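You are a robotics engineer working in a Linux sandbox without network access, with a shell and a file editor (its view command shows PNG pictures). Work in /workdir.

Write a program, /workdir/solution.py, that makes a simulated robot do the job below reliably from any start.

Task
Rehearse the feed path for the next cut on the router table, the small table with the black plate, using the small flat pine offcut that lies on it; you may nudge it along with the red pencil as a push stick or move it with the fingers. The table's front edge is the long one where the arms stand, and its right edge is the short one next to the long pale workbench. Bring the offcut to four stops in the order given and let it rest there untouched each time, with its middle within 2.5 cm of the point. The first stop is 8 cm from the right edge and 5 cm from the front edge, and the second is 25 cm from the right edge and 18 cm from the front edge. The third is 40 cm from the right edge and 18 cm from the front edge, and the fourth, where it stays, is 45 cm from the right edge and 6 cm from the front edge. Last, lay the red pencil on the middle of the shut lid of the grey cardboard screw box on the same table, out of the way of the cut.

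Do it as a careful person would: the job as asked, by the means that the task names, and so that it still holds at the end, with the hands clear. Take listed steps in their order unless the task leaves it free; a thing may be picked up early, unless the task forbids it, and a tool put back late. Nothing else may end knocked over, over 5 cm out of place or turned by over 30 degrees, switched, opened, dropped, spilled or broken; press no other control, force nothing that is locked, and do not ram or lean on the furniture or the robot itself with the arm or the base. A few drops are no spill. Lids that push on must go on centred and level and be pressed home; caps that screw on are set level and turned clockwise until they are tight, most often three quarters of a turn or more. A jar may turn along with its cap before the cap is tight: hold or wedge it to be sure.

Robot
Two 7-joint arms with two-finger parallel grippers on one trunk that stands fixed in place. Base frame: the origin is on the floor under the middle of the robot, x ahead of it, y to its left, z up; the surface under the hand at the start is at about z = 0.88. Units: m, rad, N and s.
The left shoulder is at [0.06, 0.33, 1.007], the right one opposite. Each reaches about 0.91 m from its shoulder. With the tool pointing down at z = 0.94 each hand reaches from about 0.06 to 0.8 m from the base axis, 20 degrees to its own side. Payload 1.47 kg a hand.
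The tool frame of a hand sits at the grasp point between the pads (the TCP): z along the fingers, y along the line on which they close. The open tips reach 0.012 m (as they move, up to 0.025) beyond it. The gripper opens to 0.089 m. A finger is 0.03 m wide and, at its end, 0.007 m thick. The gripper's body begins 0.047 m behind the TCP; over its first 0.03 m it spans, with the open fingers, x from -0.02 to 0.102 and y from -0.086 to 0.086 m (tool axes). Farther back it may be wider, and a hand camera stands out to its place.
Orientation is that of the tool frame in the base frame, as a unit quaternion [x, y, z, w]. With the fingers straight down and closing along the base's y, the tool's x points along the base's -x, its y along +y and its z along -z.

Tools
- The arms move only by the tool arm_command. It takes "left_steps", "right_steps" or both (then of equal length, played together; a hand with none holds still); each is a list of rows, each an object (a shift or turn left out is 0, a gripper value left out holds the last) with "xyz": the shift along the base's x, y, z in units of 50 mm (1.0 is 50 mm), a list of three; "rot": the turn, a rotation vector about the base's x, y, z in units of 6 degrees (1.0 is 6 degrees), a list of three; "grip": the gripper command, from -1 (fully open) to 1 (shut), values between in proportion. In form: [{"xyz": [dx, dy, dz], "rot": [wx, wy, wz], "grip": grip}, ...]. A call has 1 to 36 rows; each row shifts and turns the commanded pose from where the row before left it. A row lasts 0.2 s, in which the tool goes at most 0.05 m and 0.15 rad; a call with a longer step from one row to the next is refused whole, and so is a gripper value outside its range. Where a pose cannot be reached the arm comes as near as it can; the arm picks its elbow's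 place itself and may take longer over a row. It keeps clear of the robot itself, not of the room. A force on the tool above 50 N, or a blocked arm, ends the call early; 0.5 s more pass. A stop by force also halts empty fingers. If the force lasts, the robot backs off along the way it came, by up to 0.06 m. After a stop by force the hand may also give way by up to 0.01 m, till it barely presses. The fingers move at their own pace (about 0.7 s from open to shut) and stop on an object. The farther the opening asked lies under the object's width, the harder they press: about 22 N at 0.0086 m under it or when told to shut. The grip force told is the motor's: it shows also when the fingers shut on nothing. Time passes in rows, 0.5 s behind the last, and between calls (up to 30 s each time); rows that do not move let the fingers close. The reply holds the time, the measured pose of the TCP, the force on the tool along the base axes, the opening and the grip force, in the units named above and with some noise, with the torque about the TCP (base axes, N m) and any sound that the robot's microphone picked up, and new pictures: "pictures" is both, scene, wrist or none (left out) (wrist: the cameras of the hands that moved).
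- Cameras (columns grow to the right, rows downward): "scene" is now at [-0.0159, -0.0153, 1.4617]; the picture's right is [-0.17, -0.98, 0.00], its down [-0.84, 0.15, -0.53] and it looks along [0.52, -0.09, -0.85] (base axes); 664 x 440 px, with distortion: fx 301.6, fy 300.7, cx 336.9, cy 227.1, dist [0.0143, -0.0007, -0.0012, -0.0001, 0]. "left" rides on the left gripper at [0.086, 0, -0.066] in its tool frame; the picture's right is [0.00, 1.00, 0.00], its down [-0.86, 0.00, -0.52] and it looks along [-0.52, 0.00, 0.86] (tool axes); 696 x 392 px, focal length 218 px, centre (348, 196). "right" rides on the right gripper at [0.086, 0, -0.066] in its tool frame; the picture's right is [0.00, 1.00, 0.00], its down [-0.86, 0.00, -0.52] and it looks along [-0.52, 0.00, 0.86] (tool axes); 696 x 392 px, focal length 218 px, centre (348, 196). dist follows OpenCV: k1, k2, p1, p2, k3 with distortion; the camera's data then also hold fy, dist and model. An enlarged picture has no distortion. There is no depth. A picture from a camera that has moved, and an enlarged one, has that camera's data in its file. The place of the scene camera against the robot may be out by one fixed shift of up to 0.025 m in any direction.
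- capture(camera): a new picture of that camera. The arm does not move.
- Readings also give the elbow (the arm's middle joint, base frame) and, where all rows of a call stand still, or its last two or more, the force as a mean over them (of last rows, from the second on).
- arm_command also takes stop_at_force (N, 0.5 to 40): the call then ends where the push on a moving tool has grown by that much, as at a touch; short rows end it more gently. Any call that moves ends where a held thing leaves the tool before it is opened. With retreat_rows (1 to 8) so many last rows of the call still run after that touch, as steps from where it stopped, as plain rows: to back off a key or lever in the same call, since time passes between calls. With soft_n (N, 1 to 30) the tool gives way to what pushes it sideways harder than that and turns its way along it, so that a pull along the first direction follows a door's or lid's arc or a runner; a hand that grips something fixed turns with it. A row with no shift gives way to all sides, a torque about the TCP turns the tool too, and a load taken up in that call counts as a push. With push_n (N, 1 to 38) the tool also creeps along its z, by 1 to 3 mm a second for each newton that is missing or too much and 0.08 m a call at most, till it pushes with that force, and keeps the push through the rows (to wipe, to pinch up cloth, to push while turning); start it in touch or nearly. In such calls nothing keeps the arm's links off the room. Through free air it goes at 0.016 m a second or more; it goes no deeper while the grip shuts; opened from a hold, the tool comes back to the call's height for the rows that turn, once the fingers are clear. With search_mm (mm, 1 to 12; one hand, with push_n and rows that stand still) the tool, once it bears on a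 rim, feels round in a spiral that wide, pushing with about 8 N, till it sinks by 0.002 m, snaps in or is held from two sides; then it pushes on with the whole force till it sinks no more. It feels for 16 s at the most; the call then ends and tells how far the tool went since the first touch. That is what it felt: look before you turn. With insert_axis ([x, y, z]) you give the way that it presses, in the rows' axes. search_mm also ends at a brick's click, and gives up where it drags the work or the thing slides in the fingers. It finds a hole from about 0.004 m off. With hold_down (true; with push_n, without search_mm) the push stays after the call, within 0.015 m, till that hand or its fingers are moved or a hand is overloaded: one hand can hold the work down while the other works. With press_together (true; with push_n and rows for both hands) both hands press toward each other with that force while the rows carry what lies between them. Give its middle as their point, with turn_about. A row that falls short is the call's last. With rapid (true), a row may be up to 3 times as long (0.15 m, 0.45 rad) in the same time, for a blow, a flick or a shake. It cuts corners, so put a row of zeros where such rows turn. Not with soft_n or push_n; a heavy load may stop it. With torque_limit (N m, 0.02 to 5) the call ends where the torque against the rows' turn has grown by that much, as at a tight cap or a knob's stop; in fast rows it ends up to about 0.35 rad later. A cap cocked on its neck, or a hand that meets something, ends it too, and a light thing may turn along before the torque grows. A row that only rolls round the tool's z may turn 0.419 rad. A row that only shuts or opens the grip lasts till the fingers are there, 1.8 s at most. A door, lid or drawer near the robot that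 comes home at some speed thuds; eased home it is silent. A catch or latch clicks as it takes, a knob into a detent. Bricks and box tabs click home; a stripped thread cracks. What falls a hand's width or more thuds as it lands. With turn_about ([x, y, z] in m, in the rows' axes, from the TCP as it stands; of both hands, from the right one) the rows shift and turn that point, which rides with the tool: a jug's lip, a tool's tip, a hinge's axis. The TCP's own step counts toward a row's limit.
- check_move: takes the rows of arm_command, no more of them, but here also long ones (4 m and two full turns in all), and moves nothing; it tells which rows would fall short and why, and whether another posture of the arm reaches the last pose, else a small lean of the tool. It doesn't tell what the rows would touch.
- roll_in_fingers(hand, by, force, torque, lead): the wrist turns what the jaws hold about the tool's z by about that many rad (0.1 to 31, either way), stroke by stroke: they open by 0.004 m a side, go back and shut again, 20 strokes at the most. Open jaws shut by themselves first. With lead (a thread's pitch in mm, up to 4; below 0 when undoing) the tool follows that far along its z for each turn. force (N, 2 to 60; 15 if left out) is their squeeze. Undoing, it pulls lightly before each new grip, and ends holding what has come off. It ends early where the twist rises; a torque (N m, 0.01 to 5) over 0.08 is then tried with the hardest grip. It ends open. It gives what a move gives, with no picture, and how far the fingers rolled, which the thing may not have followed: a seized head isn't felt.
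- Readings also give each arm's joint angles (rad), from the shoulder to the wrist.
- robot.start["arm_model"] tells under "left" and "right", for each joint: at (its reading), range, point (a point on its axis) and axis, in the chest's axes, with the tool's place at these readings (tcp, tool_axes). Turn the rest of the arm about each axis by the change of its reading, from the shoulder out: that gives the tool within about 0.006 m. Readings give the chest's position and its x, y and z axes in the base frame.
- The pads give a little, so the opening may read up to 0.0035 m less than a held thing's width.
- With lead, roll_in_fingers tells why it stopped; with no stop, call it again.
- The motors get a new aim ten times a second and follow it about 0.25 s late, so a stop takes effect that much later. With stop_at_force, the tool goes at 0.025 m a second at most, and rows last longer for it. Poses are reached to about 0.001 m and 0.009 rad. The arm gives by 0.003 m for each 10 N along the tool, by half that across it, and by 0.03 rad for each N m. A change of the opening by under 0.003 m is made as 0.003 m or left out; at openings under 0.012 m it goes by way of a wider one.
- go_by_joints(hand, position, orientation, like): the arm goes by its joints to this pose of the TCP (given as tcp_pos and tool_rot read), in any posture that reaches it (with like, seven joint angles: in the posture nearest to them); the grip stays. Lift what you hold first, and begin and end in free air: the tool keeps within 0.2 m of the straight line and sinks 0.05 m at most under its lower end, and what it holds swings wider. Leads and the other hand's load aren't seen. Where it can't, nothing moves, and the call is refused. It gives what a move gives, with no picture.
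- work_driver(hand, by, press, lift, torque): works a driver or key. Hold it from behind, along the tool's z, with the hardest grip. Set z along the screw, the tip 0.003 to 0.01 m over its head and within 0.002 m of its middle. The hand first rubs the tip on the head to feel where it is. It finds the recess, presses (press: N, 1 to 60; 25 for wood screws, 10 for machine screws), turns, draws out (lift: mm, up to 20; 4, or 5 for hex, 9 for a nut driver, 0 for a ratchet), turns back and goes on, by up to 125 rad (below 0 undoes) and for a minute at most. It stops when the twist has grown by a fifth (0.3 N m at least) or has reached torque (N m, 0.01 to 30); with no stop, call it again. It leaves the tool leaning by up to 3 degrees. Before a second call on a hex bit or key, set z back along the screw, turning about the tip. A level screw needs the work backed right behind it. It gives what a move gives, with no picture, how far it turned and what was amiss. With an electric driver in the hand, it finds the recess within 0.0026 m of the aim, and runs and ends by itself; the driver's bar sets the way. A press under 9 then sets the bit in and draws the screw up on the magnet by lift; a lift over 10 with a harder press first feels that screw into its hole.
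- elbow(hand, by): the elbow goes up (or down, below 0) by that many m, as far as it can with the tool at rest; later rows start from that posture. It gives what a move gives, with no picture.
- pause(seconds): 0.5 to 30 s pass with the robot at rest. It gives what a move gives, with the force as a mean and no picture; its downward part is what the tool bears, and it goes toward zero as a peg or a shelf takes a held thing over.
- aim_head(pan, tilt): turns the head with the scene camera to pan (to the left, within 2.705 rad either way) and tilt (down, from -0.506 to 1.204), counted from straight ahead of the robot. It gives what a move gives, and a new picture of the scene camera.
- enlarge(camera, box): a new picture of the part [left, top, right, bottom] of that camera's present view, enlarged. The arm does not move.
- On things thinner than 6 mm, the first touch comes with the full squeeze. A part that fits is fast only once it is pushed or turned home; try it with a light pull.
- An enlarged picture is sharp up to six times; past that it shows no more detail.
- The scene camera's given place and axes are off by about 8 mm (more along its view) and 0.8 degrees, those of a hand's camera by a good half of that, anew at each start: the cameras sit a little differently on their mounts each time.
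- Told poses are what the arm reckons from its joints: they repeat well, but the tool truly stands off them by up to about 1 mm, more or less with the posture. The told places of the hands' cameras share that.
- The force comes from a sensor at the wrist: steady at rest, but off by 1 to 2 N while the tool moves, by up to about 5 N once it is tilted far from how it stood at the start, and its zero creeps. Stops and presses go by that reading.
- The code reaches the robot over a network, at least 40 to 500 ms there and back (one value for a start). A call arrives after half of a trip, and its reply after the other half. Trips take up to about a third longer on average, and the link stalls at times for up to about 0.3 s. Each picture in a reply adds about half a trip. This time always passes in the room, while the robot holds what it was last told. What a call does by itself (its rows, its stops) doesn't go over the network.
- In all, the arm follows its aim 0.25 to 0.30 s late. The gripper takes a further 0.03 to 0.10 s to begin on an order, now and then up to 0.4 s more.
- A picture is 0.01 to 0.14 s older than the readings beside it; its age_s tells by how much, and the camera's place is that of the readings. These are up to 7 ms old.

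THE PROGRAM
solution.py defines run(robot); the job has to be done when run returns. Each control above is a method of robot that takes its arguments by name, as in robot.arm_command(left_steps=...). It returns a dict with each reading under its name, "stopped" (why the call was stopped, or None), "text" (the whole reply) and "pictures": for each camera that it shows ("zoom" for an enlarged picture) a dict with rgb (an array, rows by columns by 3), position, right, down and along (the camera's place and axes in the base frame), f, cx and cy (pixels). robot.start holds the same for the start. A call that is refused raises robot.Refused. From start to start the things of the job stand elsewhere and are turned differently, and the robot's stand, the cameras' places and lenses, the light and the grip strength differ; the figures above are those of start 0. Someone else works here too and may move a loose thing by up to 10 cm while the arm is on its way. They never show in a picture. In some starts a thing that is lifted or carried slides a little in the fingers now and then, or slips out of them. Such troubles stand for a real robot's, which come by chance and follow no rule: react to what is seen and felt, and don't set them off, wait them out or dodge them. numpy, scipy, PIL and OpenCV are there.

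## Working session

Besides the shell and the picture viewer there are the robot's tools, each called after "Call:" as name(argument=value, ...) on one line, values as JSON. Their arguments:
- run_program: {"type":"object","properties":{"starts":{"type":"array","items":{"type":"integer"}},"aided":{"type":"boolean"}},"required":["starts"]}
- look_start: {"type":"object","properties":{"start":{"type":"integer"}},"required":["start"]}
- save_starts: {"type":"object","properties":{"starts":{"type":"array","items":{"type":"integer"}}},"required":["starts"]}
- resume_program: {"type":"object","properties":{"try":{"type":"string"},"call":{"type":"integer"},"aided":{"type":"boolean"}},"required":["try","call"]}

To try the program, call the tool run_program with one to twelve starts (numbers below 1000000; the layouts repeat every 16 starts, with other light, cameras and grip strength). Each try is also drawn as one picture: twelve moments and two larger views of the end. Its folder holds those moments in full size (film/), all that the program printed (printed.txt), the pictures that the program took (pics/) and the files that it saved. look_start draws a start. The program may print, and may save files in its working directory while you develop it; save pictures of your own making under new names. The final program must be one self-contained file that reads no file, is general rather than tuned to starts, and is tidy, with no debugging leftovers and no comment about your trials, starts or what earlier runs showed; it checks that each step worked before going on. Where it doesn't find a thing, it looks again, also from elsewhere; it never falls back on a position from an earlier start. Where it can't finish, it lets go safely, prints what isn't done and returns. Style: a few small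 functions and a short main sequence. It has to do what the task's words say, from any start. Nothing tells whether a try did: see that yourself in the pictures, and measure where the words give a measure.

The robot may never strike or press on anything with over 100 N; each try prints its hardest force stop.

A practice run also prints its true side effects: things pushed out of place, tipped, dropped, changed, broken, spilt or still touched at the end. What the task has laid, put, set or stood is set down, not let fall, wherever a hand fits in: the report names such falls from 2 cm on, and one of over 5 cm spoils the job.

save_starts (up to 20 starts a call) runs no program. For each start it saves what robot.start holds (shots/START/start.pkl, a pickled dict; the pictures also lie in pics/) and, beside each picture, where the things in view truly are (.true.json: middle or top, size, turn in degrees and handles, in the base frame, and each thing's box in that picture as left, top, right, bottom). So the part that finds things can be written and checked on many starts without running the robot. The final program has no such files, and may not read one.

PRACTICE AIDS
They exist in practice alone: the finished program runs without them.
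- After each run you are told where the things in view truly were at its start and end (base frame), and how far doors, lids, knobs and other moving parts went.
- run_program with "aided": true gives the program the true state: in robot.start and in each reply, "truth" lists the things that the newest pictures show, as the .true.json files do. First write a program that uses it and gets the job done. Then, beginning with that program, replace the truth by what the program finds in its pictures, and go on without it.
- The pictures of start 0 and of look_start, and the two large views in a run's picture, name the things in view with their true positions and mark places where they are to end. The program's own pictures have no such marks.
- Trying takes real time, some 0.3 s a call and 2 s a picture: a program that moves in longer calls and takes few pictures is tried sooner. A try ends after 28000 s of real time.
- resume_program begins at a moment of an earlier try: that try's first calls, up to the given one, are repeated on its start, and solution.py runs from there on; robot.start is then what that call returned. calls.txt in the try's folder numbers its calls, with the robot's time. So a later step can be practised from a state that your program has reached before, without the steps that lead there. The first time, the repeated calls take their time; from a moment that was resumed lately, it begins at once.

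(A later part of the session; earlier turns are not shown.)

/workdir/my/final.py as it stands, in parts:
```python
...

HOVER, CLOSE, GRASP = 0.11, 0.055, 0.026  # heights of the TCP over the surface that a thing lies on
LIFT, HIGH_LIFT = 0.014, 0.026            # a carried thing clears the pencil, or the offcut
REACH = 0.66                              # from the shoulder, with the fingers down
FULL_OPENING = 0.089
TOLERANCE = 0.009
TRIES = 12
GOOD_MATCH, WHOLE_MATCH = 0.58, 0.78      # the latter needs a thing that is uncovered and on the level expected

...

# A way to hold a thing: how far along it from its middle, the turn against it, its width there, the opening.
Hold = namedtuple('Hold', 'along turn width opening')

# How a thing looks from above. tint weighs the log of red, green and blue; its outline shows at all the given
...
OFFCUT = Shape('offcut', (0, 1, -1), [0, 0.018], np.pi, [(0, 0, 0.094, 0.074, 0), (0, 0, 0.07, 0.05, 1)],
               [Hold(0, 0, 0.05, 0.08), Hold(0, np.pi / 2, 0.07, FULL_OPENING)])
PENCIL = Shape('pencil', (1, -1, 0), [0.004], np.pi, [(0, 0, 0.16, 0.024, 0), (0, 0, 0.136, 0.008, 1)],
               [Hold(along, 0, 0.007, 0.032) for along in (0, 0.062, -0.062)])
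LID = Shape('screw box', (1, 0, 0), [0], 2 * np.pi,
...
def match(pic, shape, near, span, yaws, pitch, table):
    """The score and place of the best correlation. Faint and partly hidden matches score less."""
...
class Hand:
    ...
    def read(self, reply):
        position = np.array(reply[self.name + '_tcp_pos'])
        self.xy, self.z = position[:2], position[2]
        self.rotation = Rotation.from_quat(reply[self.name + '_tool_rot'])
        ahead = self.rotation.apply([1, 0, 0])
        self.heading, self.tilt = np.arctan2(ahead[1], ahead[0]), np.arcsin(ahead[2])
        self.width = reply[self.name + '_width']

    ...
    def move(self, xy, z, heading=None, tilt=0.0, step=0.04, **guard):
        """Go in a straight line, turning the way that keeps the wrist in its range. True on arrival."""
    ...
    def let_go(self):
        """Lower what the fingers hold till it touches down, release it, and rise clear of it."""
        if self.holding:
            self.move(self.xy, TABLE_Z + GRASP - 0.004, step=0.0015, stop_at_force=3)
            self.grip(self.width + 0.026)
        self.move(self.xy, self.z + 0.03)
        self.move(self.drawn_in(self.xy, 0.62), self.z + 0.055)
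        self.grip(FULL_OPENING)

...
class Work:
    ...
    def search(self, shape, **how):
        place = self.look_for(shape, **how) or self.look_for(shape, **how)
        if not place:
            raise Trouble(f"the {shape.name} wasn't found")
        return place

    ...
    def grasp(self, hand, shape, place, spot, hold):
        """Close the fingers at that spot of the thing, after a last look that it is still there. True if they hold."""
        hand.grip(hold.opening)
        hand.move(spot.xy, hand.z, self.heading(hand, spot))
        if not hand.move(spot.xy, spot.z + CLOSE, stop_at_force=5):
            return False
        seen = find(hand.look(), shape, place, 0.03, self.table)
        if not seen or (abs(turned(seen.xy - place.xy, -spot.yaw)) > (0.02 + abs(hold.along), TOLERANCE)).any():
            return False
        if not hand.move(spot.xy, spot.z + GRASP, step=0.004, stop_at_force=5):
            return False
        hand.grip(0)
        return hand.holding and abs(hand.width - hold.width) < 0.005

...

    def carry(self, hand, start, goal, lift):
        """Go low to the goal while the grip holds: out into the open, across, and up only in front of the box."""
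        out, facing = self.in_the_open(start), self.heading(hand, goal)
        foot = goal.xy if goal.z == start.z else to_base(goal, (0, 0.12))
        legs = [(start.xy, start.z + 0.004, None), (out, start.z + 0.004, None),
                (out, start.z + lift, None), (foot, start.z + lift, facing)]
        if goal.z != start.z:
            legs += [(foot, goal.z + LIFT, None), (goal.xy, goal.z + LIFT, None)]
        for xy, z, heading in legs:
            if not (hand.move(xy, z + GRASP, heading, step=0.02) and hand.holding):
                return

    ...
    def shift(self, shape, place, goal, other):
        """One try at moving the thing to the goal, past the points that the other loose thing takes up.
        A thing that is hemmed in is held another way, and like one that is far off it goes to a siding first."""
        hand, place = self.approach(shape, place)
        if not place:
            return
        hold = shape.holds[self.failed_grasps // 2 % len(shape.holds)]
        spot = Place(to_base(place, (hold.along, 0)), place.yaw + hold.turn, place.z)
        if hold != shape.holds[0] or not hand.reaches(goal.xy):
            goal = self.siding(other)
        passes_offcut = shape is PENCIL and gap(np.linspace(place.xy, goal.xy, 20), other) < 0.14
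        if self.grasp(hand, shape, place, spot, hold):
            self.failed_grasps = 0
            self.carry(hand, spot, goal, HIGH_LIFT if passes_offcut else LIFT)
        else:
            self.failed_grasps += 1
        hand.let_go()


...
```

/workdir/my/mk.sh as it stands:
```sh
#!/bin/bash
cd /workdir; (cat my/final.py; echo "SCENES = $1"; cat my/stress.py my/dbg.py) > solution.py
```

Call:
resume_program(try="020_start1026", call=58, aided=true)

```text
start 1026: the program ran to its end; ended at 296 s after 138 calls; force stops 0; side effects: none; picture: runs/027_start1026/film.png
truly, at the start (base frame, m): pine scrap middle [0.554, 0.047, 0.889], turned 93.0 degrees; router table front edge top [0.25, 0.05, 0.88], turned -90.0 degrees; black insert plate top [0.4, 0.05, 0.88], turned -90.0 degrees; router table top top [0.4, 0.05, 0.88], turned -90.0 degrees; pencil middle [0.287, -0.154, 0.884], turned -49.0 degrees; screw box lid middle [0.601, -0.239, 0.945], turned to -0.0 degrees (shut 0.0, open 150.0); front right corner plate screw middle [0.337, -0.093, 0.873], slid to -0.0 (shut 0.0, open 0.008); screw box middle [0.592, -0.238, 0.912], turned -96.0 degrees; front left middle plate screw middle [0.338, 0.099, 0.873], slid to -0.0 (shut 0.0, open 0.008); cream driver bit middle [0.557, 0.183, 0.909], turned to -0.0 degrees (shut 0.0, open 360.0); front right middle plate screw middle [0.337, 0.003, 0.873], slid to -0.0 (shut 0.0, open 0.008); cream driver trigger middle [0.61, 0.235, 0.911], slid to -0.0 (shut 0.0, open 0.008); impact driver middle [0.633, 0.248, 0.915], turned -85.0 degrees; thick pine board middle [0.39, -0.61, 0.897], turned -87.0 degrees; grey rag middle [0.617, -0.567, 0.908], its own corners [[0.582, -0.505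, 0.885], [0.681, -0.577, 0.887], [0.522, -0.68, 0.915], [0.654, -0.543, 0.944]], 20% lying open; five amp hour battery middle [0.616, 0.36, 0.917], turned -85.0 degrees
truly, at the end (base frame, m): pine scrap middle [0.428, 0.022, 0.889], turned 90.0 degrees; router table front edge top [0.25, 0.05, 0.88], turned -90.0 degrees; black insert plate top [0.4, 0.05, 0.88], turned -90.0 degrees; router table top top [0.4, 0.05, 0.88], turned -90.0 degrees; pencil middle [0.262, -0.048, 0.884], turned 90.0 degrees; screw box lid middle [0.601, -0.239, 0.945], turned to -0.0 degrees (shut 0.0, open 150.0); front right middle plate screw middle [0.337, 0.003, 0.873], slid to -0.0 (shut 0.0, open 0.008); front left middle plate screw middle [0.338, 0.099, 0.873], slid to -0.0 (shut 0.0, open 0.008); right side plate screw middle [0.45, -0.093, 0.873], slid to -0.0 (shut 0.0, open 0.008); back right middle plate screw middle [0.562, 0.004, 0.873], slid to -0.0 (shut 0.0, open 0.008); back left middle plate screw middle [0.561, 0.098, 0.873], slid to -0.0 (shut 0.0, open 0.008); cream driver bit middle [0.557, 0.183, 0.909], turned to -0.0 degrees (shut 0.0, open 360.0); back left corner plate screw middle [0.561, 0.194, 0.876], slid to 0.003 (shut 0.0, open 0.008); screw box middle [0.592, -0.238, 0.912], turned -96.0 degrees; five amp hour battery middle [0.616, 0.36, 0.917], turned -85.0 degrees; cream driver trigger middle [0.61, 0.235, 0.911], slid to -0.0 (shut 0.0, open 0.008)
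truly, parts that move: screw box lid turns from 0 (shut) to 150 (open) degrees: -0 at the start, -0 to -0 on the way, -0 at the end; front right corner plate screw slides from 0 (shut) to 8 (open) mm: -0 at the start, -0 to -0 on the way, -0 at the end; front left middle plate screw slides from 0 (shut) to 8 (open) mm: -0 at the start, -0 to -0 on the way, -0 at the end; cream driver bit turns from 0 (shut) to 360 (open) degrees: -0 at the start, -0 to -0 on the way, -0 at the end; front right middle plate screw slides from 0 (shut) to 8 (open) mm: -0 at the start, -0 to -0 on the way, -0 at the end; cream driver trigger slides from 0 (shut) to 8 (open) mm: -0 at the start, -0 to -0 on the way, -0 at the end; back right middle plate screw slides from 0 (shut) to 8 (open) mm: -0 at the start, -0 to -0 on the way, -0 at the end; back left middle plate screw slides from 0 (shut) to 8 (open) mm: -0 at the start, -0 to -0 on the way, -0 at the end
0.026 0.014 [0.3654, -0.0805, 0.9224] 0.0 [0.7, 1.5, 5.0] 
0.026 0.014 [0.451, -0.1084, 0.9227] 0.0 [-0.7, 1.9, 5.7] 
0.026 0.014 [0.3185, -0.0179, 0.9193] 0.0 [-0.1, 0.0, 0.1] 
0.026 0.014 [0.3636, -0.079, 0.9221] 0.0 [1.3, 0.3, 5.3] 
0.026 0.014 [0.4515, -0.1081, 0.9225] 0.0 [0.3, 3.2, 6.4] 
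0.026 0.014 [0.3197, -0.0181, 0.9206] 0.0 [0.0, 0.3, -0.1] 
0.03 0.017 [0.3628, -0.0806, 0.9266] 0.0 [-0.2, -0.3, -0.4] 
natural slip 0.9265
0.03 0.017 [0.3184, -0.0175, 0.9275] 0.0 [0.4, 0.3, 0.0] 
0.03 0.017 [0.3638, -0.081, 0.9261] 0.05 [-0.2, 0.9, -0.4] 
0.03 0.017 [0.4501, -0.109, 0.9264] 0.0 [-0.7, 0.3, -0.6] 
0.03 0.017 [0.3188, -0.0186, 0.9276] 0.0 [-0.7, 0.6, -0.4]
```

```bash
cd /workdir && python3 - <<'EOF'
s=open('my/final.py').read()
def rep(a,b):
    global s
    assert s.count(a)==1,(a,s.count(a))
    s=s.replace(a,b)
rep("""HOVER, CLOSE, GRASP = 0.11, 0.055, 0.026  # heights of the TCP over the surface that a thing lies on
LIFT, HIGH_LIFT = 0.014, 0.026            # a carried thing clears the pencil, or the offcut
REACH = 0.66                              # from the shoulder, with the fingers down
""","""HOVER, CLOSE, LOWEST = 0.11, 0.055, 0.022  # heights of the TCP over the surface that a thing lies on
LIFT, HIGH_LIFT = 0.017, 0.026             # a carried thing clears the pencil, or the offcut
REACH = 0.66                               # from the shoulder, with the fingers down
""")
rep("GOOD_MATCH, WHOLE_MATCH = 0.58, 0.78      # the latter","GOOD_MATCH, WHOLE_MATCH = 0.58, 0.78       # the latter")
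rep("""# A way to hold a thing: how far along it from its middle, the turn against it, its width there, the opening.
Hold = namedtuple('Hold', 'along turn width opening')
""","""# A way to hold a thing: how far along it from its middle, the turn against it, its width there, the opening,
# and the height of the TCP. The offcut is held so high that the shut fingers pass over it if it slips.
Hold = namedtuple('Hold', 'along turn width opening height')
""")
rep("[Hold(0, 0, 0.05, 0.08), Hold(0, np.pi / 2, 0.07, FULL_OPENING)]","[Hold(0, 0, 0.05, 0.08, 0.03), Hold(0, np.pi / 2, 0.07, FULL_OPENING, 0.028)]")
rep("Hold(along, 0, 0.007, 0.032)","Hold(along, 0, 0.007, 0.032, 0.026)")
rep("TABLE_Z + GRASP - 0.004, step","TABLE_Z + LOWEST, step")
rep("spot.z + GRASP, step=0.004","spot.z + hold.height, step=0.004")
rep('''    def carry(self, hand, start, goal, lift):
        """Go low to the goal while the grip holds: out into the open, across, and up only in front of the box."""
''','''    def carry(self, hand, hold, start, goal, lift):
        """Go low to the goal while the grip holds and nothing is in the way: out into the open, across,
        and up only in front of the box."""
''')
rep("hand.move(xy, z + GRASP, heading, step=0.02) and","hand.move(xy, z + hold.height, heading, step=0.02, stop_at_force=8) and")
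rep("self.carry(hand, spot, goal, HIGH","self.carry(hand, hold, spot, goal, HIGH")
assert 'GRASP' not in s
open('my/final.py','w').write(s)
EOF
diff my/final_v4.py my/final.py; awk 'length>120' my/final.py; cat my/stress.py; cat my/final.py my/dbg.py > solution.py
```

```text
17,19c17,19
< HOVER, CLOSE, GRASP = 0.11, 0.055, 0.026  # heights of the TCP over the surface that a thing lies on
< LIFT, HIGH_LIFT = 0.014, 0.026            # a carried thing clears the pencil, or the offcut
< REACH = 0.66                              # from the shoulder, with the fingers down
---
> HOVER, CLOSE, LOWEST = 0.11, 0.055, 0.022  # heights of the TCP over the surface that a thing lies on
> LIFT, HIGH_LIFT = 0.017, 0.026             # a carried thing clears the pencil, or the offcut
> REACH = 0.66                               # from the shoulder, with the fingers down
23c23
< GOOD_MATCH, WHOLE_MATCH = 0.58, 0.78      # the latter needs a thing that is uncovered and on the level expected
---
> GOOD_MATCH, WHOLE_MATCH = 0.58, 0.78       # the latter needs a thing that is uncovered and on the level expected
33,34c33,35
< # A way to hold a thing: how far along it from its middle, the turn against it, its width there, the opening.
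< Hold = namedtuple('Hold', 'along turn width opening')
---
> # A way to hold a thing: how far along it from its middle, the turn against it, its width there, the opening,
> # and the height of the TCP. The offcut is held so high that the shut fingers pass over it if it slips.
> Hold = namedtuple('Hold', 'along turn width opening height')
41c42
<                [Hold(0, 0, 0.05, 0.08), Hold(0, np.pi / 2, 0.07, FULL_OPENING)])
---
>                [Hold(0, 0, 0.05, 0.08, 0.03), Hold(0, np.pi / 2, 0.07, FULL_OPENING, 0.028)])
43c44
<                [Hold(along, 0, 0.007, 0.032) for along in (0, 0.062, -0.062)])
---
>                [Hold(along, 0, 0.007, 0.032, 0.026) for along in (0, 0.062, -0.062)])
269c270
<             self.move(self.xy, TABLE_Z + GRASP - 0.004, step=0.0015, stop_at_force=3)
---
>             self.move(self.xy, TABLE_Z + LOWEST, step=0.0015, stop_at_force=3)
391c392
<         if not hand.move(spot.xy, spot.z + GRASP, step=0.004, stop_at_force=5):
---
>         if not hand.move(spot.xy, spot.z + hold.height, step=0.004, stop_at_force=5):
401,402c402,404
<     def carry(self, hand, start, goal, lift):
<         """Go low to the goal while the grip holds: out into the open, across, and up only in front of the box."""
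---
>     def carry(self, hand, hold, start, goal, lift):
>         """Go low to the goal while the grip holds and nothing is in the way: out into the open, across,
>         and up only in front of the box."""
410c412
<             if not (hand.move(xy, z + GRASP, heading, step=0.02) and hand.holding):
---
>             if not (hand.move(xy, z + hold.height, heading, step=0.02, stop_at_force=8) and hand.holding):
429c431
<             self.carry(hand, spot, goal, HIGH_LIFT if passes_offcut else LIFT)
---
>             self.carry(hand, hold, spot, goal, HIGH_LIFT if passes_offcut else LIFT)


# ======== awkward situations, staged with the robot itself
def _stage(work, shape, goal_fn, height, known=None, n=0):
    for _ in range(4):
        hand, place = work.approach(shape, known or work.search(shape)); known = None
        if not place: continue
        if work.grasp(hand, shape, place, place._replace(yaw=place.yaw + shape.holds[n].turn), shape.holds[n]):
            goal = goal_fn()
            ok = hand.move(place.xy, TABLE_Z + GRASP + height, step=0.02) and hand.holding
            ok = ok and hand.move(goal.xy, TABLE_Z + GRASP + height, work.heading(hand, goal), step=0.02) and hand.holding
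            if ok:
                hand.grip(hand.width + 0.026); hand.let_go(); return
        hand.let_go()

def run(robot):
    key = round(robot.start['right_tcp_pos'][0], 3), round(robot.start['left_tcp_pos'][0], 3)
    hands = [Hand(robot, 'left'), Hand(robot, 'right')]
    work = Work(robot, *hands)
    try:
        for kind, arg in SCENES:
            t0 = robot.pause(seconds=0.5)['t']
            if kind == 'box':
                _, lid = work.approach(LID, work.search(LID, z=LID_Z, least=WHOLE_MATCH))
                _stage(work, PENCIL, lambda: lid._replace(xy=to_base(lid, (0, arg))), 0.079, find(work.right.look(), PENCIL, lid, 0.05, least=0.78))
            if kind == 'pencil_on':
                o = work.search(OFFCUT)
                _stage(work, PENCIL, lambda: Place(to_base(o, arg[:2]), o.yaw + arg[2], o.z), 0.026)
            if kind == 'offcut_on':
                o = work.search(PENCIL)
                _stage(work, OFFCUT, lambda: Place(to_base(o, arg[:2]), o.yaw + arg[2], o.z), 0.014)
            if kind == 'offcut_at':
                _stage(work, OFFCUT, lambda: work.place(arg[:2])._replace(yaw=arg[2]), 0.008, n=1)
            if kind == 'pencil_at':
                _stage(work, PENCIL, lambda: work.place(arg[:2])._replace(yaw=arg[2]), 0.008)
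            if kind not in ('feed', 'stow', 'rot'):
                pic = work.right.look_from(work.plate, VIEWS[0])
                cv2.imwrite('staged_%s_%d.png' % (kind, t0), pic['rgb'][..., ::-1])
            if kind == 'rot': work.views.rotate(-1)
            if kind == 'feed': feed(work, STOPS[arg])
            if kind == 'stow': stow_pencil(work)
            print(kind, arg, 'took %.0f' % (robot.pause(seconds=0.5)['t'] - t0))
    except Trouble as t:
        print('TROUBLE', t)
    for hand in hands: hand.park()
```

Call:
run_program(starts=[24,28,29], aided=true)

```text
start 24: the program ran to its end; ended at 357 s after 199 calls; force stops 0; side effects: none; picture: runs/028_start24/film.png
truly, at the start (base frame, m): pine scrap middle [0.46, 0.137, 0.889], turned 5.0 degrees; router table front edge top [0.25, 0.05, 0.88], turned -90.0 degrees; black insert plate top [0.4, 0.05, 0.88], turned -90.0 degrees; router table top top [0.4, 0.05, 0.88], turned -90.0 degrees; pencil middle [0.477, -0.018, 0.884], turned -88.0 degrees; screw box lid middle [0.601, -0.239, 0.945], turned to -0.0 degrees (shut 0.0, open 150.0); cream driver bit middle [0.557, 0.183, 0.909], turned to -0.0 degrees (shut 0.0, open 360.0); screw box middle [0.592, -0.238, 0.912], turned -96.0 degrees; cream driver trigger middle [0.61, 0.235, 0.911], slid to -0.0 (shut 0.0, open 0.008); impact driver middle [0.633, 0.248, 0.915], turned -85.0 degrees; five amp hour battery middle [0.616, 0.36, 0.917], turned -85.0 degrees
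truly, at the end (base frame, m): pine scrap middle [0.264, 0.148, 0.889], turned 91.0 degrees; router table front edge top [0.25, 0.05, 0.88], turned -90.0 degrees; black insert plate top [0.4, 0.05, 0.88], turned -90.0 degrees; router table top top [0.4, 0.05, 0.88], turned -90.0 degrees; pencil middle [0.604, -0.233, 0.95], turned -96.0 degrees; screw box lid middle [0.601, -0.239, 0.945], turned to -0.0 degrees (shut 0.0, open 150.0); thick pine board middle [0.39, -0.61, 0.897], turned -87.0 degrees; five amp hour battery middle [0.616, 0.36, 0.917], turned -85.0 degrees; grey rag middle [0.617, -0.567, 0.908], its own corners [[0.582, -0.505, 0.885], [0.681, -0.577, 0.887], [0.522, -0.68, 0.915], [0.654, -0.543, 0.944]], 20% lying open; screw box middle [0.592, -0.238, 0.912], turned -96.0 degrees; cream driver trigger middle [0.61, 0.235, 0.911], slid to -0.0 (shut 0.0, open 0.008); cream driver bit middle [0.557, 0.183, 0.909], turned to -0.0 degrees (shut 0.0, open 360.0); router speed dial middle [0.636, -0.71, 0.97], turned to 120.0 degrees (shut 0.0, open 240.0); trim router middle [0.637, -0.75, 1.024], turned 180.0 degrees; impact driver middle [0.633, 0.248, 0.915], turned -85.0 degrees; router switch middle [0.599, -0.75, 0.964], slid to -0.0 (shut 0.0, open 0.009)
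truly, parts that move: screw box lid turns from 0 (shut) to 150 (open) degrees: -0 at the start, -0 to -0 on the way, -0 at the end; cream driver bit turns from 0 (shut) to 360 (open) degrees: -0 at the start, -0 to -0 on the way, -0 at the end; cream driver trigger slides from 0 (shut) to 8 (open) mm: -0 at the start, -0 to -0 on the way, -0 at the end; router speed dial turns from 0 (shut) to 240 (open) degrees: 120 at the start, 120 to 120 on the way, 120 at the end; router switch slides from 0 (shut) to 9 (open) mm: -0 at the start, -0 to -0 on the way, -0 at the end; cream driver direction switch slides from -4 (shut) to 4 (open) mm: -4 at the start, -4 to -4 on the way, -4 at the end; left side plate screw slides from 0 (shut) to 8 (open) mm: -0 at the start, -0 to -0 on the way, -0 at the end; back left middle plate screw slides from 0 (shut) to 8 (open) mm: -0 at the start, -0 to -0 on the way, -0 at the end
stop 1: 8.0 cm from the right edge, 5.1 cm from the front edge
stop 2: 25.0 cm from the right edge, 18.0 cm from the front edge
stop 3: 40.4 cm from the right edge, 17.9 cm from the front edge
stop 4: 45.2 cm from the right edge, 5.9 cm from the front edge

start 28: the program ran to its end; ended at 336 s after 170 calls; force stops 0; side effects: none; picture: runs/028_start28/film.png
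truly, at the start (base frame, m): pine scrap middle [0.545, 0.178, 0.889], turned 7.0 degrees; router table front edge top [0.3, 0.05, 0.88], turned -90.0 degrees; black insert plate top [0.45, 0.05, 0.88], turned -90.0 degrees; router table top top [0.45, 0.05, 0.88], turned -90.0 degrees; pencil middle [0.437, -0.202, 0.884], turned -171.0 degrees; screw box lid middle [0.651, -0.239, 0.945], turned to -0.0 degrees (shut 0.0, open 150.0); cream driver bit middle [0.607, 0.183, 0.909], turned to -0.0 degrees (shut 0.0, open 360.0); screw box middle [0.642, -0.238, 0.912], turned -96.0 degrees; cream driver trigger middle [0.66, 0.235, 0.911], slid to -0.0 (shut 0.0, open 0.008); impact driver middle [0.683, 0.248, 0.915], turned -85.0 degrees; five amp hour battery middle [0.666, 0.36, 0.917], turned -85.0 degrees
truly, at the end (base frame, m): pine scrap middle [0.314, 0.148, 0.889], turned 90.0 degrees; router table front edge top [0.3, 0.05, 0.88], turned -90.0 degrees; black insert plate top [0.45, 0.05, 0.88], turned -90.0 degrees; router table top top [0.45, 0.05, 0.88], turned -90.0 degrees; pencil middle [0.652, -0.233, 0.95], turned -96.0 degrees; screw box lid middle [0.651, -0.239, 0.945], turned to -0.0 degrees (shut 0.0, open 150.0); thick pine board middle [0.44, -0.61, 0.897], turned -87.0 degrees; five amp hour battery middle [0.666, 0.36, 0.917], turned -85.0 degrees; left side plate screw middle [0.499, 0.194, 0.873], slid to -0.0 (shut 0.0, open 0.008); grey rag middle [0.667, -0.567, 0.908], its own corners [[0.632, -0.505, 0.885], [0.731, -0.577, 0.887], [0.572, -0.68, 0.915], [0.704, -0.543, 0.944]], 20% lying open
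truly, parts that move: screw box lid turns from 0 (shut) to 150 (open) degrees: -0 at the start, -0 to -0 on the way, -0 at the end; cream driver bit turns from 0 (shut) to 360 (open) degrees: -0 at the start, -0 to -0 on the way, -0 at the end; cream driver trigger slides from 0 (shut) to 8 (open) mm: -0 at the start, -0 to -0 on the way, -0 at the end; chamfer bit turns from 0 (shut) to 360 (open) degrees: -0 at the start, -0 to -0 on the way, -0 at the end; right side plate screw slides from 0 (shut) to 8 (open) mm: -0 at the start, -0 to -0 on the way, -0 at the end; front right corner plate screw slides from 0 (shut) to 8 (open) mm: -0 at the start, -0 to -0 on the way, -0 at the end; back right corner plate screw slides from 0 (shut) to 8 (open) mm: -0 at the start, -0 to -0 on the way, -0 at the end; front right middle plate screw slides from 0 (shut) to 8 (open) mm: -0 at the start, -0 to -0 on the way, -0 at the end
stop 1: 7.6 cm from the right edge, 5.0 cm from the front edge
stop 2: 25.2 cm from the right edge, 18.1 cm from the front edge
stop 3: 40.2 cm from the right edge, 17.9 cm from the front edge
stop 4: 45.1 cm from the right edge, 5.9 cm from the front edge

start 29: the program ran to its end; ended at 379 s after 194 calls; force stops 0; side effects: none; picture: runs/028_start29/film.png
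truly, at the start (base frame, m): pine scrap middle [0.468, 0.084, 0.889], turned -173.0 degrees; router table front edge top [0.35, 0.05, 0.88], turned -90.0 degrees; black insert plate top [0.5, 0.05, 0.88], turned -90.0 degrees; router table top top [0.5, 0.05, 0.88], turned -90.0 degrees; pencil middle [0.423, -0.204, 0.884], turned 70.0 degrees; screw box lid middle [0.701, -0.239, 0.945], turned to -0.0 degrees (shut 0.0, open 150.0); cream driver bit middle [0.657, 0.183, 0.909], turned to -0.0 degrees (shut 0.0, open 360.0); screw box middle [0.692, -0.238, 0.912], turned -96.0 degrees; cream driver trigger middle [0.71, 0.235, 0.911], slid to -0.0 (shut 0.0, open 0.008); impact driver middle [0.733, 0.247, 0.915], turned -85.0 degrees
truly, at the end (base frame, m): pine scrap middle [0.362, 0.149, 0.889], turned -89.0 degrees; router table front edge top [0.35, 0.05, 0.88], turned -90.0 degrees; black insert plate top [0.5, 0.05, 0.88], turned -90.0 degrees; router table top top [0.5, 0.05, 0.88], turned -90.0 degrees; pencil middle [0.699, -0.243, 0.95], turned 84.0 degrees; screw box lid middle [0.701, -0.239, 0.945], turned to -0.0 degrees (shut 0.0, open 150.0); thick pine board middle [0.49, -0.61, 0.897], turned -87.0 degrees
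truly, parts that move: screw box lid turns from 0 (shut) to 150 (open) degrees: -0 at the start, -0 to -0 on the way, -0 at the end; cream driver bit turns from 0 (shut) to 360 (open) degrees: -0 at the start, -0 to -0 on the way, -0 at the end; cream driver trigger slides from 0 (shut) to 8 (open) mm: -0 at the start, -0 to -0 on the way, -0 at the end; back right middle plate screw slides from 0 (shut) to 8 (open) mm: -0 at the start, -0 to -0 on the way, -0 at the end; front right corner plate screw slides from 0 (shut) to 8 (open) mm: -0 at the start, -0 to -0 on the way, -0 at the end; front right middle plate screw slides from 0 (shut) to 8 (open) mm: -0 at the start, -0 to -0 on the way, -0 at the end; front left corner plate screw slides from 0 (shut) to 8 (open) mm: -0 at the start, -0 to -0 on the way, -0 at the end; left side plate screw slides from 0 (shut) to 8 (open) mm: -0 at the start, -0 to -0 on the way, -0 at the end
stop 1: 8.2 cm from the right edge, 5.0 cm from the front edge
stop 2: 25.1 cm from the right edge, 18.1 cm from the front edge
stop 3: 40.3 cm from the right edge, 17.9 cm from the front edge
stop 4: 45.3 cm from the right edge, 5.8 cm from the front edge
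```

```bash
cd /workdir && cp my/final.py solution.py && ls runs | tail -4; for s in 24 28 29; do echo "== $s"; grep -E "STOP|stopped" runs/028_start$s/trace.txt | sed 's/q=\[[^]]*\]//; s/; the commanded.*//; s/the force on the tool changed by as much as was asked/TOUCH/; s/stopped in //; s/ hand//' | cut -c1-170; done
```

```text
027_start1026
028_start24
028_start28
028_start29
== 24
arm r n=20 8 t=59.5 pos=[0.3089, -0.107, 0.9269] w=0.0000 gf=22.8 F=[0.5, 0.1, 0.0]  row 14 (right): the held thing left the tool
arm r n=17 3 t=93.2 pos=[0.2557, -0.2223, 0.9106] w=0.0499 gf=27.5 F=[0.6, 0.4, -0.2]  row 14 (right): TOUCH
STOP (0.05, 0.08) true-goal [-4. -3.]
arm r n=17 3 t=137.2 pos=[0.385, -0.0513, 0.9103] w=0.0499 gf=28.4 F=[0.4, 0.5, -0.1]  row 15 (right): TOUCH
STOP (0.18, 0.25) true-goal [-5. -2.]
arm r n=17 3 t=177.8 pos=[0.3845, 0.0984, 0.9105] w=0.0499 gf=27.8 F=[0.1, 0.0, 0.3]  row 14 (right): TOUCH
STOP (0.18, 0.4) true-goal [-5. -1.]
arm r n=7 8 t=212.1 pos=[0.316, 0.126, 0.9276] w=0.0000 gf=3.4 F=[0.2, 0.3, -0.3]  row 4 (right): the held thing left the tool
arm r n=17 3 t=242.8 pos=[0.2646, 0.1485, 0.9225] w=0.0000 gf=22.2 F=[1.0, 1.5, 3.8]  row 7 (right): TOUCH
arm r n=17 3 t=275.3 pos=[0.2637, 0.1474, 0.9105] w=0.0499 gf=27.7 F=[0.4, 0.6, 0.2]  row 13 (right): TOUCH
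STOP (0.06, 0.45) true-goal [-6. -2.]
arm r n=36 3 t=342.9 pos=[0.6026, -0.2392, 0.9731] w=0.0067 gf=27.7 F=[0.1, 0.9, 0.2]  row 12 (right): TOUCH
STOP (0.06, 0.45) true-goal [-6. -2.]
== 28
arm r n=15 3 t=59.9 pos=[0.3153, -0.0437, 0.9061] w=0.0069 gf=24.5 F=[0.1, -0.3, 0.4]  row 14 (right): TOUCH
arm l n=17 3 t=122.0 pos=[0.3057, -0.225, 0.9108] w=0.0501 gf=24.2 F=[0.2, 0.1, 1.1]  row 14 (left): TOUCH
STOP (0.05, 0.08) true-goal [-5. -6.]
arm r n=17 3 t=169.1 pos=[0.4359, -0.0535, 0.9096] w=0.0501 gf=24.9 F=[0.2, -0.6, 0.7]  row 15 (right): TOUCH
STOP (0.18, 0.25) true-goal [-4. -1.]
arm r n=18 3 t=210.2 pos=[0.4351, 0.0963, 0.9098] w=0.0501 gf=25.2 F=[0.3, -0.4, 0.7]  row 15 (right): TOUCH
STOP (0.18, 0.4) true-goal [-5. -1.]
arm r n=17 3 t=249.8 pos=[0.3143, 0.146, 0.911] w=0.0501 gf=24.5 F=[0.6, -0.2, 0.8]  row 14 (right): TOUCH
STOP (0.06, 0.45) true-goal [-6. -2.]
arm r n=36 3 t=318.6 pos=[0.6505, -0.2403, 0.9713] w=0.0075 gf=25.3 F=[0.7, -0.7, 0.7]  row 14 (right): TOUCH
STOP (0.06, 0.45) true-goal [-6. -2.]
== 29
arm r n=15 3 t=61.0 pos=[0.3632, -0.0403, 0.9071] w=0.0068 gf=27.7 F=[-0.2, -0.3, 0.3]  row 14 (right): TOUCH
arm r n=17 3 t=124.6 pos=[0.3544, -0.2203, 0.9109] w=0.0502 gf=27.7 F=[-0.2, -0.2, 0.5]  row 13 (right): TOUCH
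STOP (0.05, 0.08) true-goal [-5. -0.]
arm r n=17 3 t=170.9 pos=[0.484, -0.05, 0.9101] w=0.0502 gf=28.1 F=[0.3, -0.4, 0.7]  row 14 (right): TOUCH
STOP (0.18, 0.25) true-goal [-6. -3.]
arm r n=17 3 t=214.6 pos=[0.4828, 0.1004, 0.911] w=0.0502 gf=28.1 F=[0.0, -0.4, 0.6]  row 14 (right): TOUCH
STOP (0.18, 0.4) true-goal [-7. -1.]
arm r n=17 3 t=256.8 pos=[0.3617, 0.1499, 0.9104] w=0.0502 gf=27.5 F=[0.1, 0.1, 0.1]  row 13 (right): TOUCH
STOP (0.06, 0.45) true-goal [-8. -1.]
arm r n=15 8 t=313.5 pos=[0.4959, -0.1521, 0.9228] w=0.0000 gf=22.8 F=[0.0, 0.0, -0.1]  row 10 (right): the held thing left the tool
arm r n=36 3 t=360.4 pos=[0.7016, -0.2368, 0.972] w=0.0065 gf=27.3 F=[0.2, -0.1, 0.6]  row 13 (right): TOUCH
STOP (0.06, 0.45) true-goal [-8. -1.]
```

```bash
cd /workdir && sed -i 's/TABLE_Z + GRASP + height/TABLE_Z + shape.holds[n].height + height/g' my/stress.py && for d in runs/013_start* runs/015_start* runs/016_start*; do echo $d $(grep -m1 '^SCENES' $d/solution.py); done | awk '!s[substr($0,6,3)]++'; ls -d runs/013_* runs/015_* runs/016_*
```

```text
runs/013_start17 SCENES = [('feed',3),('box',0.062),('stow',0),('box',0.076),('stow',0),('box',0.04),('stow',0),('box',0.053),('stow',0)]
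runs/015_start18 SCENES = [('feed',0),('pencil_at',(0.06,0.3,1.57)),('offcut_on',(0.0,0.0,1.5)),('feed',2),('offcut_on',(0.05,0.0,0.7)),('feed',1),('offcut_on',(-0.05,0.0,0.7)),('feed',3),('offcut_at',(0.285,0.07,1.57)),('feed',1),('offcut_at',(0.37,0.15,0.0)),('feed',3),('pencil_at',(0.2,0.133,0.15)),('stow',0)]
runs/016_start22 SCENES = [('feed',0),('pencil_at',(0.06,0.3,1.57)),('offcut_on',(0.0,0.0,1.5)),('feed',2),('offcut_on',(0.02,0.0,0.2)),('feed',1),('pencil_on',(0.01,0.004,1.2)),('feed',3),('box',0.07),('stow',0)]
runs/013_start17
runs/013_start29
runs/015_start18
runs/015_start25
runs/016_start22
runs/016_start28
```

```bash
cd /workdir && my/mk.sh "[('feed',0),('pencil_at',(0.06,0.3,1.57)),('offcut_on',(0.0,0.0,1.5)),('feed',2),('offcut_on',(0.05,0.0,0.7)),('feed',1),('offcut_at',(0.285,0.07,1.57)),('feed',1),('offcut_at',(0.37,0.15,0.0)),('feed',2),('pencil_on',(0.01,0.004,1.2)),('feed',3),('box',0.07),('stow',0)]" && grep -c . solution.py
```

```text
479
```

Call:
run_program(starts=[18,22], aided=true)

```text
start 18: the program ran to its end; ended at 1027 s after 517 calls; force stops 0; side effects: none; picture: runs/029_start18/film.png
truly, at the start (base frame, m): pine scrap middle [0.554, 0.047, 0.889], turned 93.0 degrees; router table front edge top [0.25, 0.05, 0.88], turned -90.0 degrees; black insert plate top [0.4, 0.05, 0.88], turned -90.0 degrees; router table top top [0.4, 0.05, 0.88], turned -90.0 degrees; pencil middle [0.287, -0.154, 0.884], turned -49.0 degrees; screw box lid middle [0.601, -0.239, 0.945], turned to -0.0 degrees (shut 0.0, open 150.0); front left middle plate screw middle [0.338, 0.099, 0.873], slid to -0.0 (shut 0.0, open 0.008); front left corner plate screw middle [0.338, 0.195, 0.873], slid to -0.0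 (shut 0.0, open 0.008); front right middle plate screw middle [0.337, 0.003, 0.873], slid to -0.0 (shut 0.0, open 0.008); cream driver bit middle [0.557, 0.183, 0.909], turned to -0.0 degrees (shut 0.0, open 360.0); front right corner plate screw middle [0.337, -0.093, 0.873], slid to -0.0 (shut 0.0, open 0.008); cream driver trigger middle [0.61, 0.235, 0.911], slid to -0.0 (shut 0.0, open 0.008); impact driver middle [0.633, 0.248, 0.915], turned -85.0 degrees; screw box middle [0.592, -0.238, 0.912], turned -96.0 degrees; five amp hour battery middle [0.616, 0.361, 0.917], turned -85.0 degrees
truly, at the end (base frame, m): pine scrap middle [0.265, 0.149, 0.889], turned -90.0 degrees; router table front edge top [0.25, 0.05, 0.88], turned -90.0 degrees; black insert plate top [0.4, 0.05, 0.88], turned -90.0 degrees; router table top top [0.4, 0.05, 0.88], turned -90.0 degrees; pencil middle [0.628, -0.262, 0.95], turned 87.0 degrees; screw box lid middle [0.631, -0.257, 0.945], turned to -0.0 degrees (shut 0.0, open 150.0); thick pine board middle [0.39, -0.61, 0.897], turned -87.0 degrees; five amp hour battery middle [0.616, 0.361, 0.917], turned -85.0 degrees; grey rag middle [0.617, -0.567, 0.908], its own corners [[0.582, -0.504, 0.885], [0.681, -0.576, 0.887], [0.522, -0.68, 0.915], [0.654, -0.543, 0.944]], 20% lying open; front left corner plate screw middle [0.338, 0.195, 0.873], slid to -0.0 (shut 0.0, open 0.008); cream driver trigger middle [0.61, 0.235, 0.911], slid to -0.0 (shut 0.0, open 0.008); cream driver bit middle [0.557, 0.183, 0.909], turned to -0.0 degrees (shut 0.0, open 360.0); screw box middle [0.622, -0.257, 0.912], turned -92.0 degrees; router speed dial middle [0.636, -0.709, 0.97], turned to 120.0 degrees (shut 0.0, open 240.0); trim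 router middle [0.637, -0.75, 1.024], turned 180.0 degrees; impact driver middle [0.633, 0.248, 0.915], turned -85.0 degrees
truly, parts that move: screw box lid turns from 0 (shut) to 150 (open) degrees: -0 at the start, -0 to 8.2 on the way, -0 at the end; front left middle plate screw slides from 0 (shut) to 8 (open) mm: -0 at the start, -0 to -0 on the way, -0 at the end; front left corner plate screw slides from 0 (shut) to 8 (open) mm: -0 at the start, -0 to -0 on the way, -0 at the end; front right middle plate screw slides from 0 (shut) to 8 (open) mm: -0 at the start, -0 to -0 on the way, -0 at the end; cream driver bit turns from 0 (shut) to 360 (open) degrees: -0 at the start, -0 to -0 on the way, -0 at the end; front right corner plate screw slides from 0 (shut) to 8 (open) mm: -0 at the start, -0 to -0 on the way, -0 at the end; cream driver trigger slides from 0 (shut) to 8 (open) mm: -0 at the start, -0 to -0 on the way, -0 at the end; chamfer bit turns from 0 (shut) to 360 (open) degrees: -0 at the start, -0 to -0 on the way, -0 at the end
feed 0 took 109
pencil_at (0.06, 0.3, 1.57) took 32
offcut_on (0.0, 0.0, 1.5) took 35
feed 2 took 118
offcut_on (0.05, 0.0, 0.7) took 38
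feed 1 took 51
offcut_at (0.285, 0.07, 1.57) took 36
feed 1 took 53
offcut_at (0.37, 0.15, 0.0) took 34
feed 2 took 67
pencil_on (0.01, 0.004, 1.2) took 36
feed 3 took 144
box 0.07 took 54
stow 0 took 170

start 22: the program ran to its end; ended at 880 s after 513 calls; force stops 0; side effects: none; picture: runs/029_start22/film.png
truly, at the start (base frame, m): pine scrap middle [0.536, 0.079, 0.889], turned -94.0 degrees; router table front edge top [0.25, 0.05, 0.88], turned -90.0 degrees; black insert plate top [0.4, 0.05, 0.88], turned -90.0 degrees; router table top top [0.4, 0.05, 0.88], turned -90.0 degrees; pencil middle [0.297, -0.265, 0.884], turned 153.0 degrees; screw box lid middle [0.601, -0.239, 0.945], turned to -0.0 degrees (shut 0.0, open 150.0); cream driver bit middle [0.557, 0.183, 0.909], turned to -0.0 degrees (shut 0.0, open 360.0); screw box middle [0.592, -0.238, 0.912], turned -96.0 degrees; cream driver trigger middle [0.61, 0.235, 0.911], slid to -0.0 (shut 0.0, open 0.008); impact driver middle [0.633, 0.248, 0.915], turned -85.0 degrees; five amp hour battery middle [0.616, 0.36, 0.917], turned -85.0 degrees
truly, at the end (base frame, m): pine scrap middle [0.263, 0.147, 0.889], turned 91.0 degrees; router table front edge top [0.25, 0.05, 0.88], turned -90.0 degrees; black insert plate top [0.4, 0.05, 0.88], turned -90.0 degrees; router table top top [0.4, 0.05, 0.88], turned -90.0 degrees; pencil middle [0.628, -0.252, 0.949], turned -94.0 degrees; screw box lid middle [0.626, -0.255, 0.945], turned to -0.0 degrees (shut 0.0, open 150.0); thick pine board middle [0.39, -0.61, 0.897], turned -87.0 degrees; five amp hour battery middle [0.616, 0.36, 0.917], turned -85.0 degrees; grey rag middle [0.617, -0.567, 0.908],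 its own corners [[0.582, -0.505, 0.885], [0.681, -0.577, 0.887], [0.522, -0.68, 0.915], [0.654, -0.543, 0.944]], 20% lying open; cream driver trigger middle [0.61, 0.235, 0.911], slid to -0.0 (shut 0.0, open 0.008); cream driver bit middle [0.557, 0.183, 0.909], turned to -0.0 degrees (shut 0.0, open 360.0); screw box middle [0.618, -0.255, 0.912], turned -93.0 degrees; router speed dial middle [0.636, -0.71, 0.97], turned to 120.0 degrees (shut 0.0, open 240.0); trim router middle [0.637, -0.75, 1.024], turned 180.0 degrees; router switch middle [0.599, -0.75, 0.964], slid to -0.0 (shut 0.0, open 0.009); impact driver middle [0.633, 0.248, 0.915], turned -85.0 degrees
truly, parts that move: screw box lid turns from 0 (shut) to 150 (open) degrees: -0 at the start, -0 to 8.9 on the way, -0 at the end; cream driver bit turns from 0 (shut) to 360 (open) degrees: -0 at the start, -0 to -0 on the way, -0 at the end; cream driver trigger slides from 0 (shut) to 8 (open) mm: -0 at the start, -0 to -0 on the way, -0 at the end; chamfer bit turns from 0 (shut) to 360 (open) degrees: -0 at the start, -0 to -0 on the way, -0 at the end; router speed dial turns from 0 (shut) to 240 (open) degrees: 120 at the start, 120 to 120 on the way, 120 at the end; router switch slides from 0 (shut) to 9 (open) mm: -0 at the start, -0 to -0 on the way, -0 at the end; cream driver direction switch slides from -4 (shut) to 4 (open) mm: -4 at the start, -4 to -4 on the way, -4 at the end; front right corner plate screw slides from 0 (shut) to 8 (open) mm: -0 at the start, -0 to -0 on the way, -0 at the end
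feed 0 took 100
pencil_at (0.06, 0.3, 1.57) took 26
offcut_on (0.0, 0.0, 1.5) took 29
feed 2 took 42
offcut_on (0.05, 0.0, 0.7) took 31
feed 1 took 44
offcut_at (0.285, 0.07, 1.57) took 30
feed 1 took 46
offcut_at (0.37, 0.15, 0.0) took 29
feed 2 took 61
pencil_on (0.01, 0.004, 1.2) took 30
feed 3 took 120
box 0.07 took 46
stow 0 took 203
```

```bash
cd /workdir && cp my/final.py solution.py && python3 - <<'EOF'
import pickle,re
for d in ['runs/029_start18','runs/029_start22','runs/015_start18','runs/015_start25']:
    L=pickle.load(open(d+'/finds.pkl','rb')); T=open(d+'/trace.txt').read().split('\n')
    tt={};t=0
    for l in T:
        m=re.search(r' t=(\S+)',l)
        if m:t=float(m[1])
        m=re.match(r'  FIND (\d+)',l)
        if m: tt[int(m[1])]=t
    last=None; print(d, open(d+'/printed.txt').read().replace('\n','; '))
    for i,(n,pic,tr,st) in enumerate(L):
        c=tr.get('screw box lid',{}).get('centre')
        if c!=last: print('  ',i,tt[i],c); last=c
EOF
```

```text
runs/029_start18 feed 0 took 109; pencil_at (0.06, 0.3, 1.57) took 32; offcut_on (0.0, 0.0, 1.5) took 35; feed 2 took 118; offcut_on (0.05, 0.0, 0.7) took 38; feed 1 took 51; offcut_at (0.285, 0.07, 1.57) took 36; feed 1 took 53; offcut_at (0.37, 0.15, 0.0) took 34; feed 2 took 67; pencil_on (0.01, 0.004, 1.2) took 36; feed 3 took 144; box 0.07 took 54; stow 0 took 170; 
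   0 7.5 [0.601, -0.239, 0.945]
   45 457.2 [0.616, -0.24, 0.945]
   53 547.6 [0.631, -0.257, 0.948]
   96 889.8 [0.631, -0.257, 0.952]
   100 912.7 [0.631, -0.257, 0.945]
runs/029_start22 feed 0 took 100; pencil_at (0.06, 0.3, 1.57) took 26; offcut_on (0.0, 0.0, 1.5) took 29; feed 2 took 42; offcut_on (0.05, 0.0, 0.7) took 31; feed 1 took 44; offcut_at (0.285, 0.07, 1.57) took 30; feed 1 took 46; offcut_at (0.37, 0.15, 0.0) took 29; feed 2 took 61; pencil_on (0.01, 0.004, 1.2) took 30; feed 3 took 120; box 0.07 took 46; stow 0 took 203; 
   0 7.1 [0.601, -0.239, 0.945]
   37 336.2 [0.614, -0.24, 0.945]
   45 413.1 [0.628, -0.255, 0.951]
   94 725.6 [0.627, -0.255, 0.953]
   99 747.0 [0.626, -0.255, 0.95]
   104 769.5 [0.626, -0.255, 0.949]
   115 874.3 [0.626, -0.255, 0.945]
runs/015_start18 feed 0 took 92; pencil_at (0.06, 0.3, 1.57) took 32; offcut_on (0.0, 0.0, 1.5) took 35; feed 2 took 172; offcut_on (0.05, 0.0, 0.7) took 38; feed 1 took 45; offcut_on (-0.05, 0.0, 0.7) took 37; feed 3 took 45; offcut_at (0.285, 0.07, 1.57) took 38; feed 1 took 106; offcut_at (0.37, 0.15, 0.0) took 35; feed 3 took 53; pencil_at (0.2, 0.133, 0.15) took 58; stow 0 took 57; 
   0 7.5 [0.601, -0.239, 0.945]
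   66 575.3 [0.614, -0.24, 0.945]
   82 718.3 [0.63, -0.258, 0.948]
   101 884.9 [0.63, -0.258, 0.945]
runs/015_start25 feed 0 took 103; pencil_at (0.06, 0.3, 1.57) took 28; offcut_on (0.0, 0.0, 1.5) took 45; feed 2 took 65; offcut_on (0.05, 0.0, 0.7) took 30; feed 1 took 36; offcut_on (-0.05, 0.0, 0.7) took 28; feed 3 took 39; offcut_at (0.285, 0.07, 1.57) took 32; feed 1 took 68; offcut_at (0.37, 0.15, 0.0) took 29; feed 3 took 45; pencil_at (0.2, 0.133, 0.15) took 26; stow 0 took 51; 
   0 7.2 [0.651, -0.239, 0.945]
   57 443.8 [0.663, -0.24, 0.945]
   69 542.2 [0.679, -0.257, 0.946]
   85 663.7 [0.679, -0.257, 0.945]
```

```bash
cd /workdir && cmp solution.py my/final.py && echo clean
```

```text
clean
```

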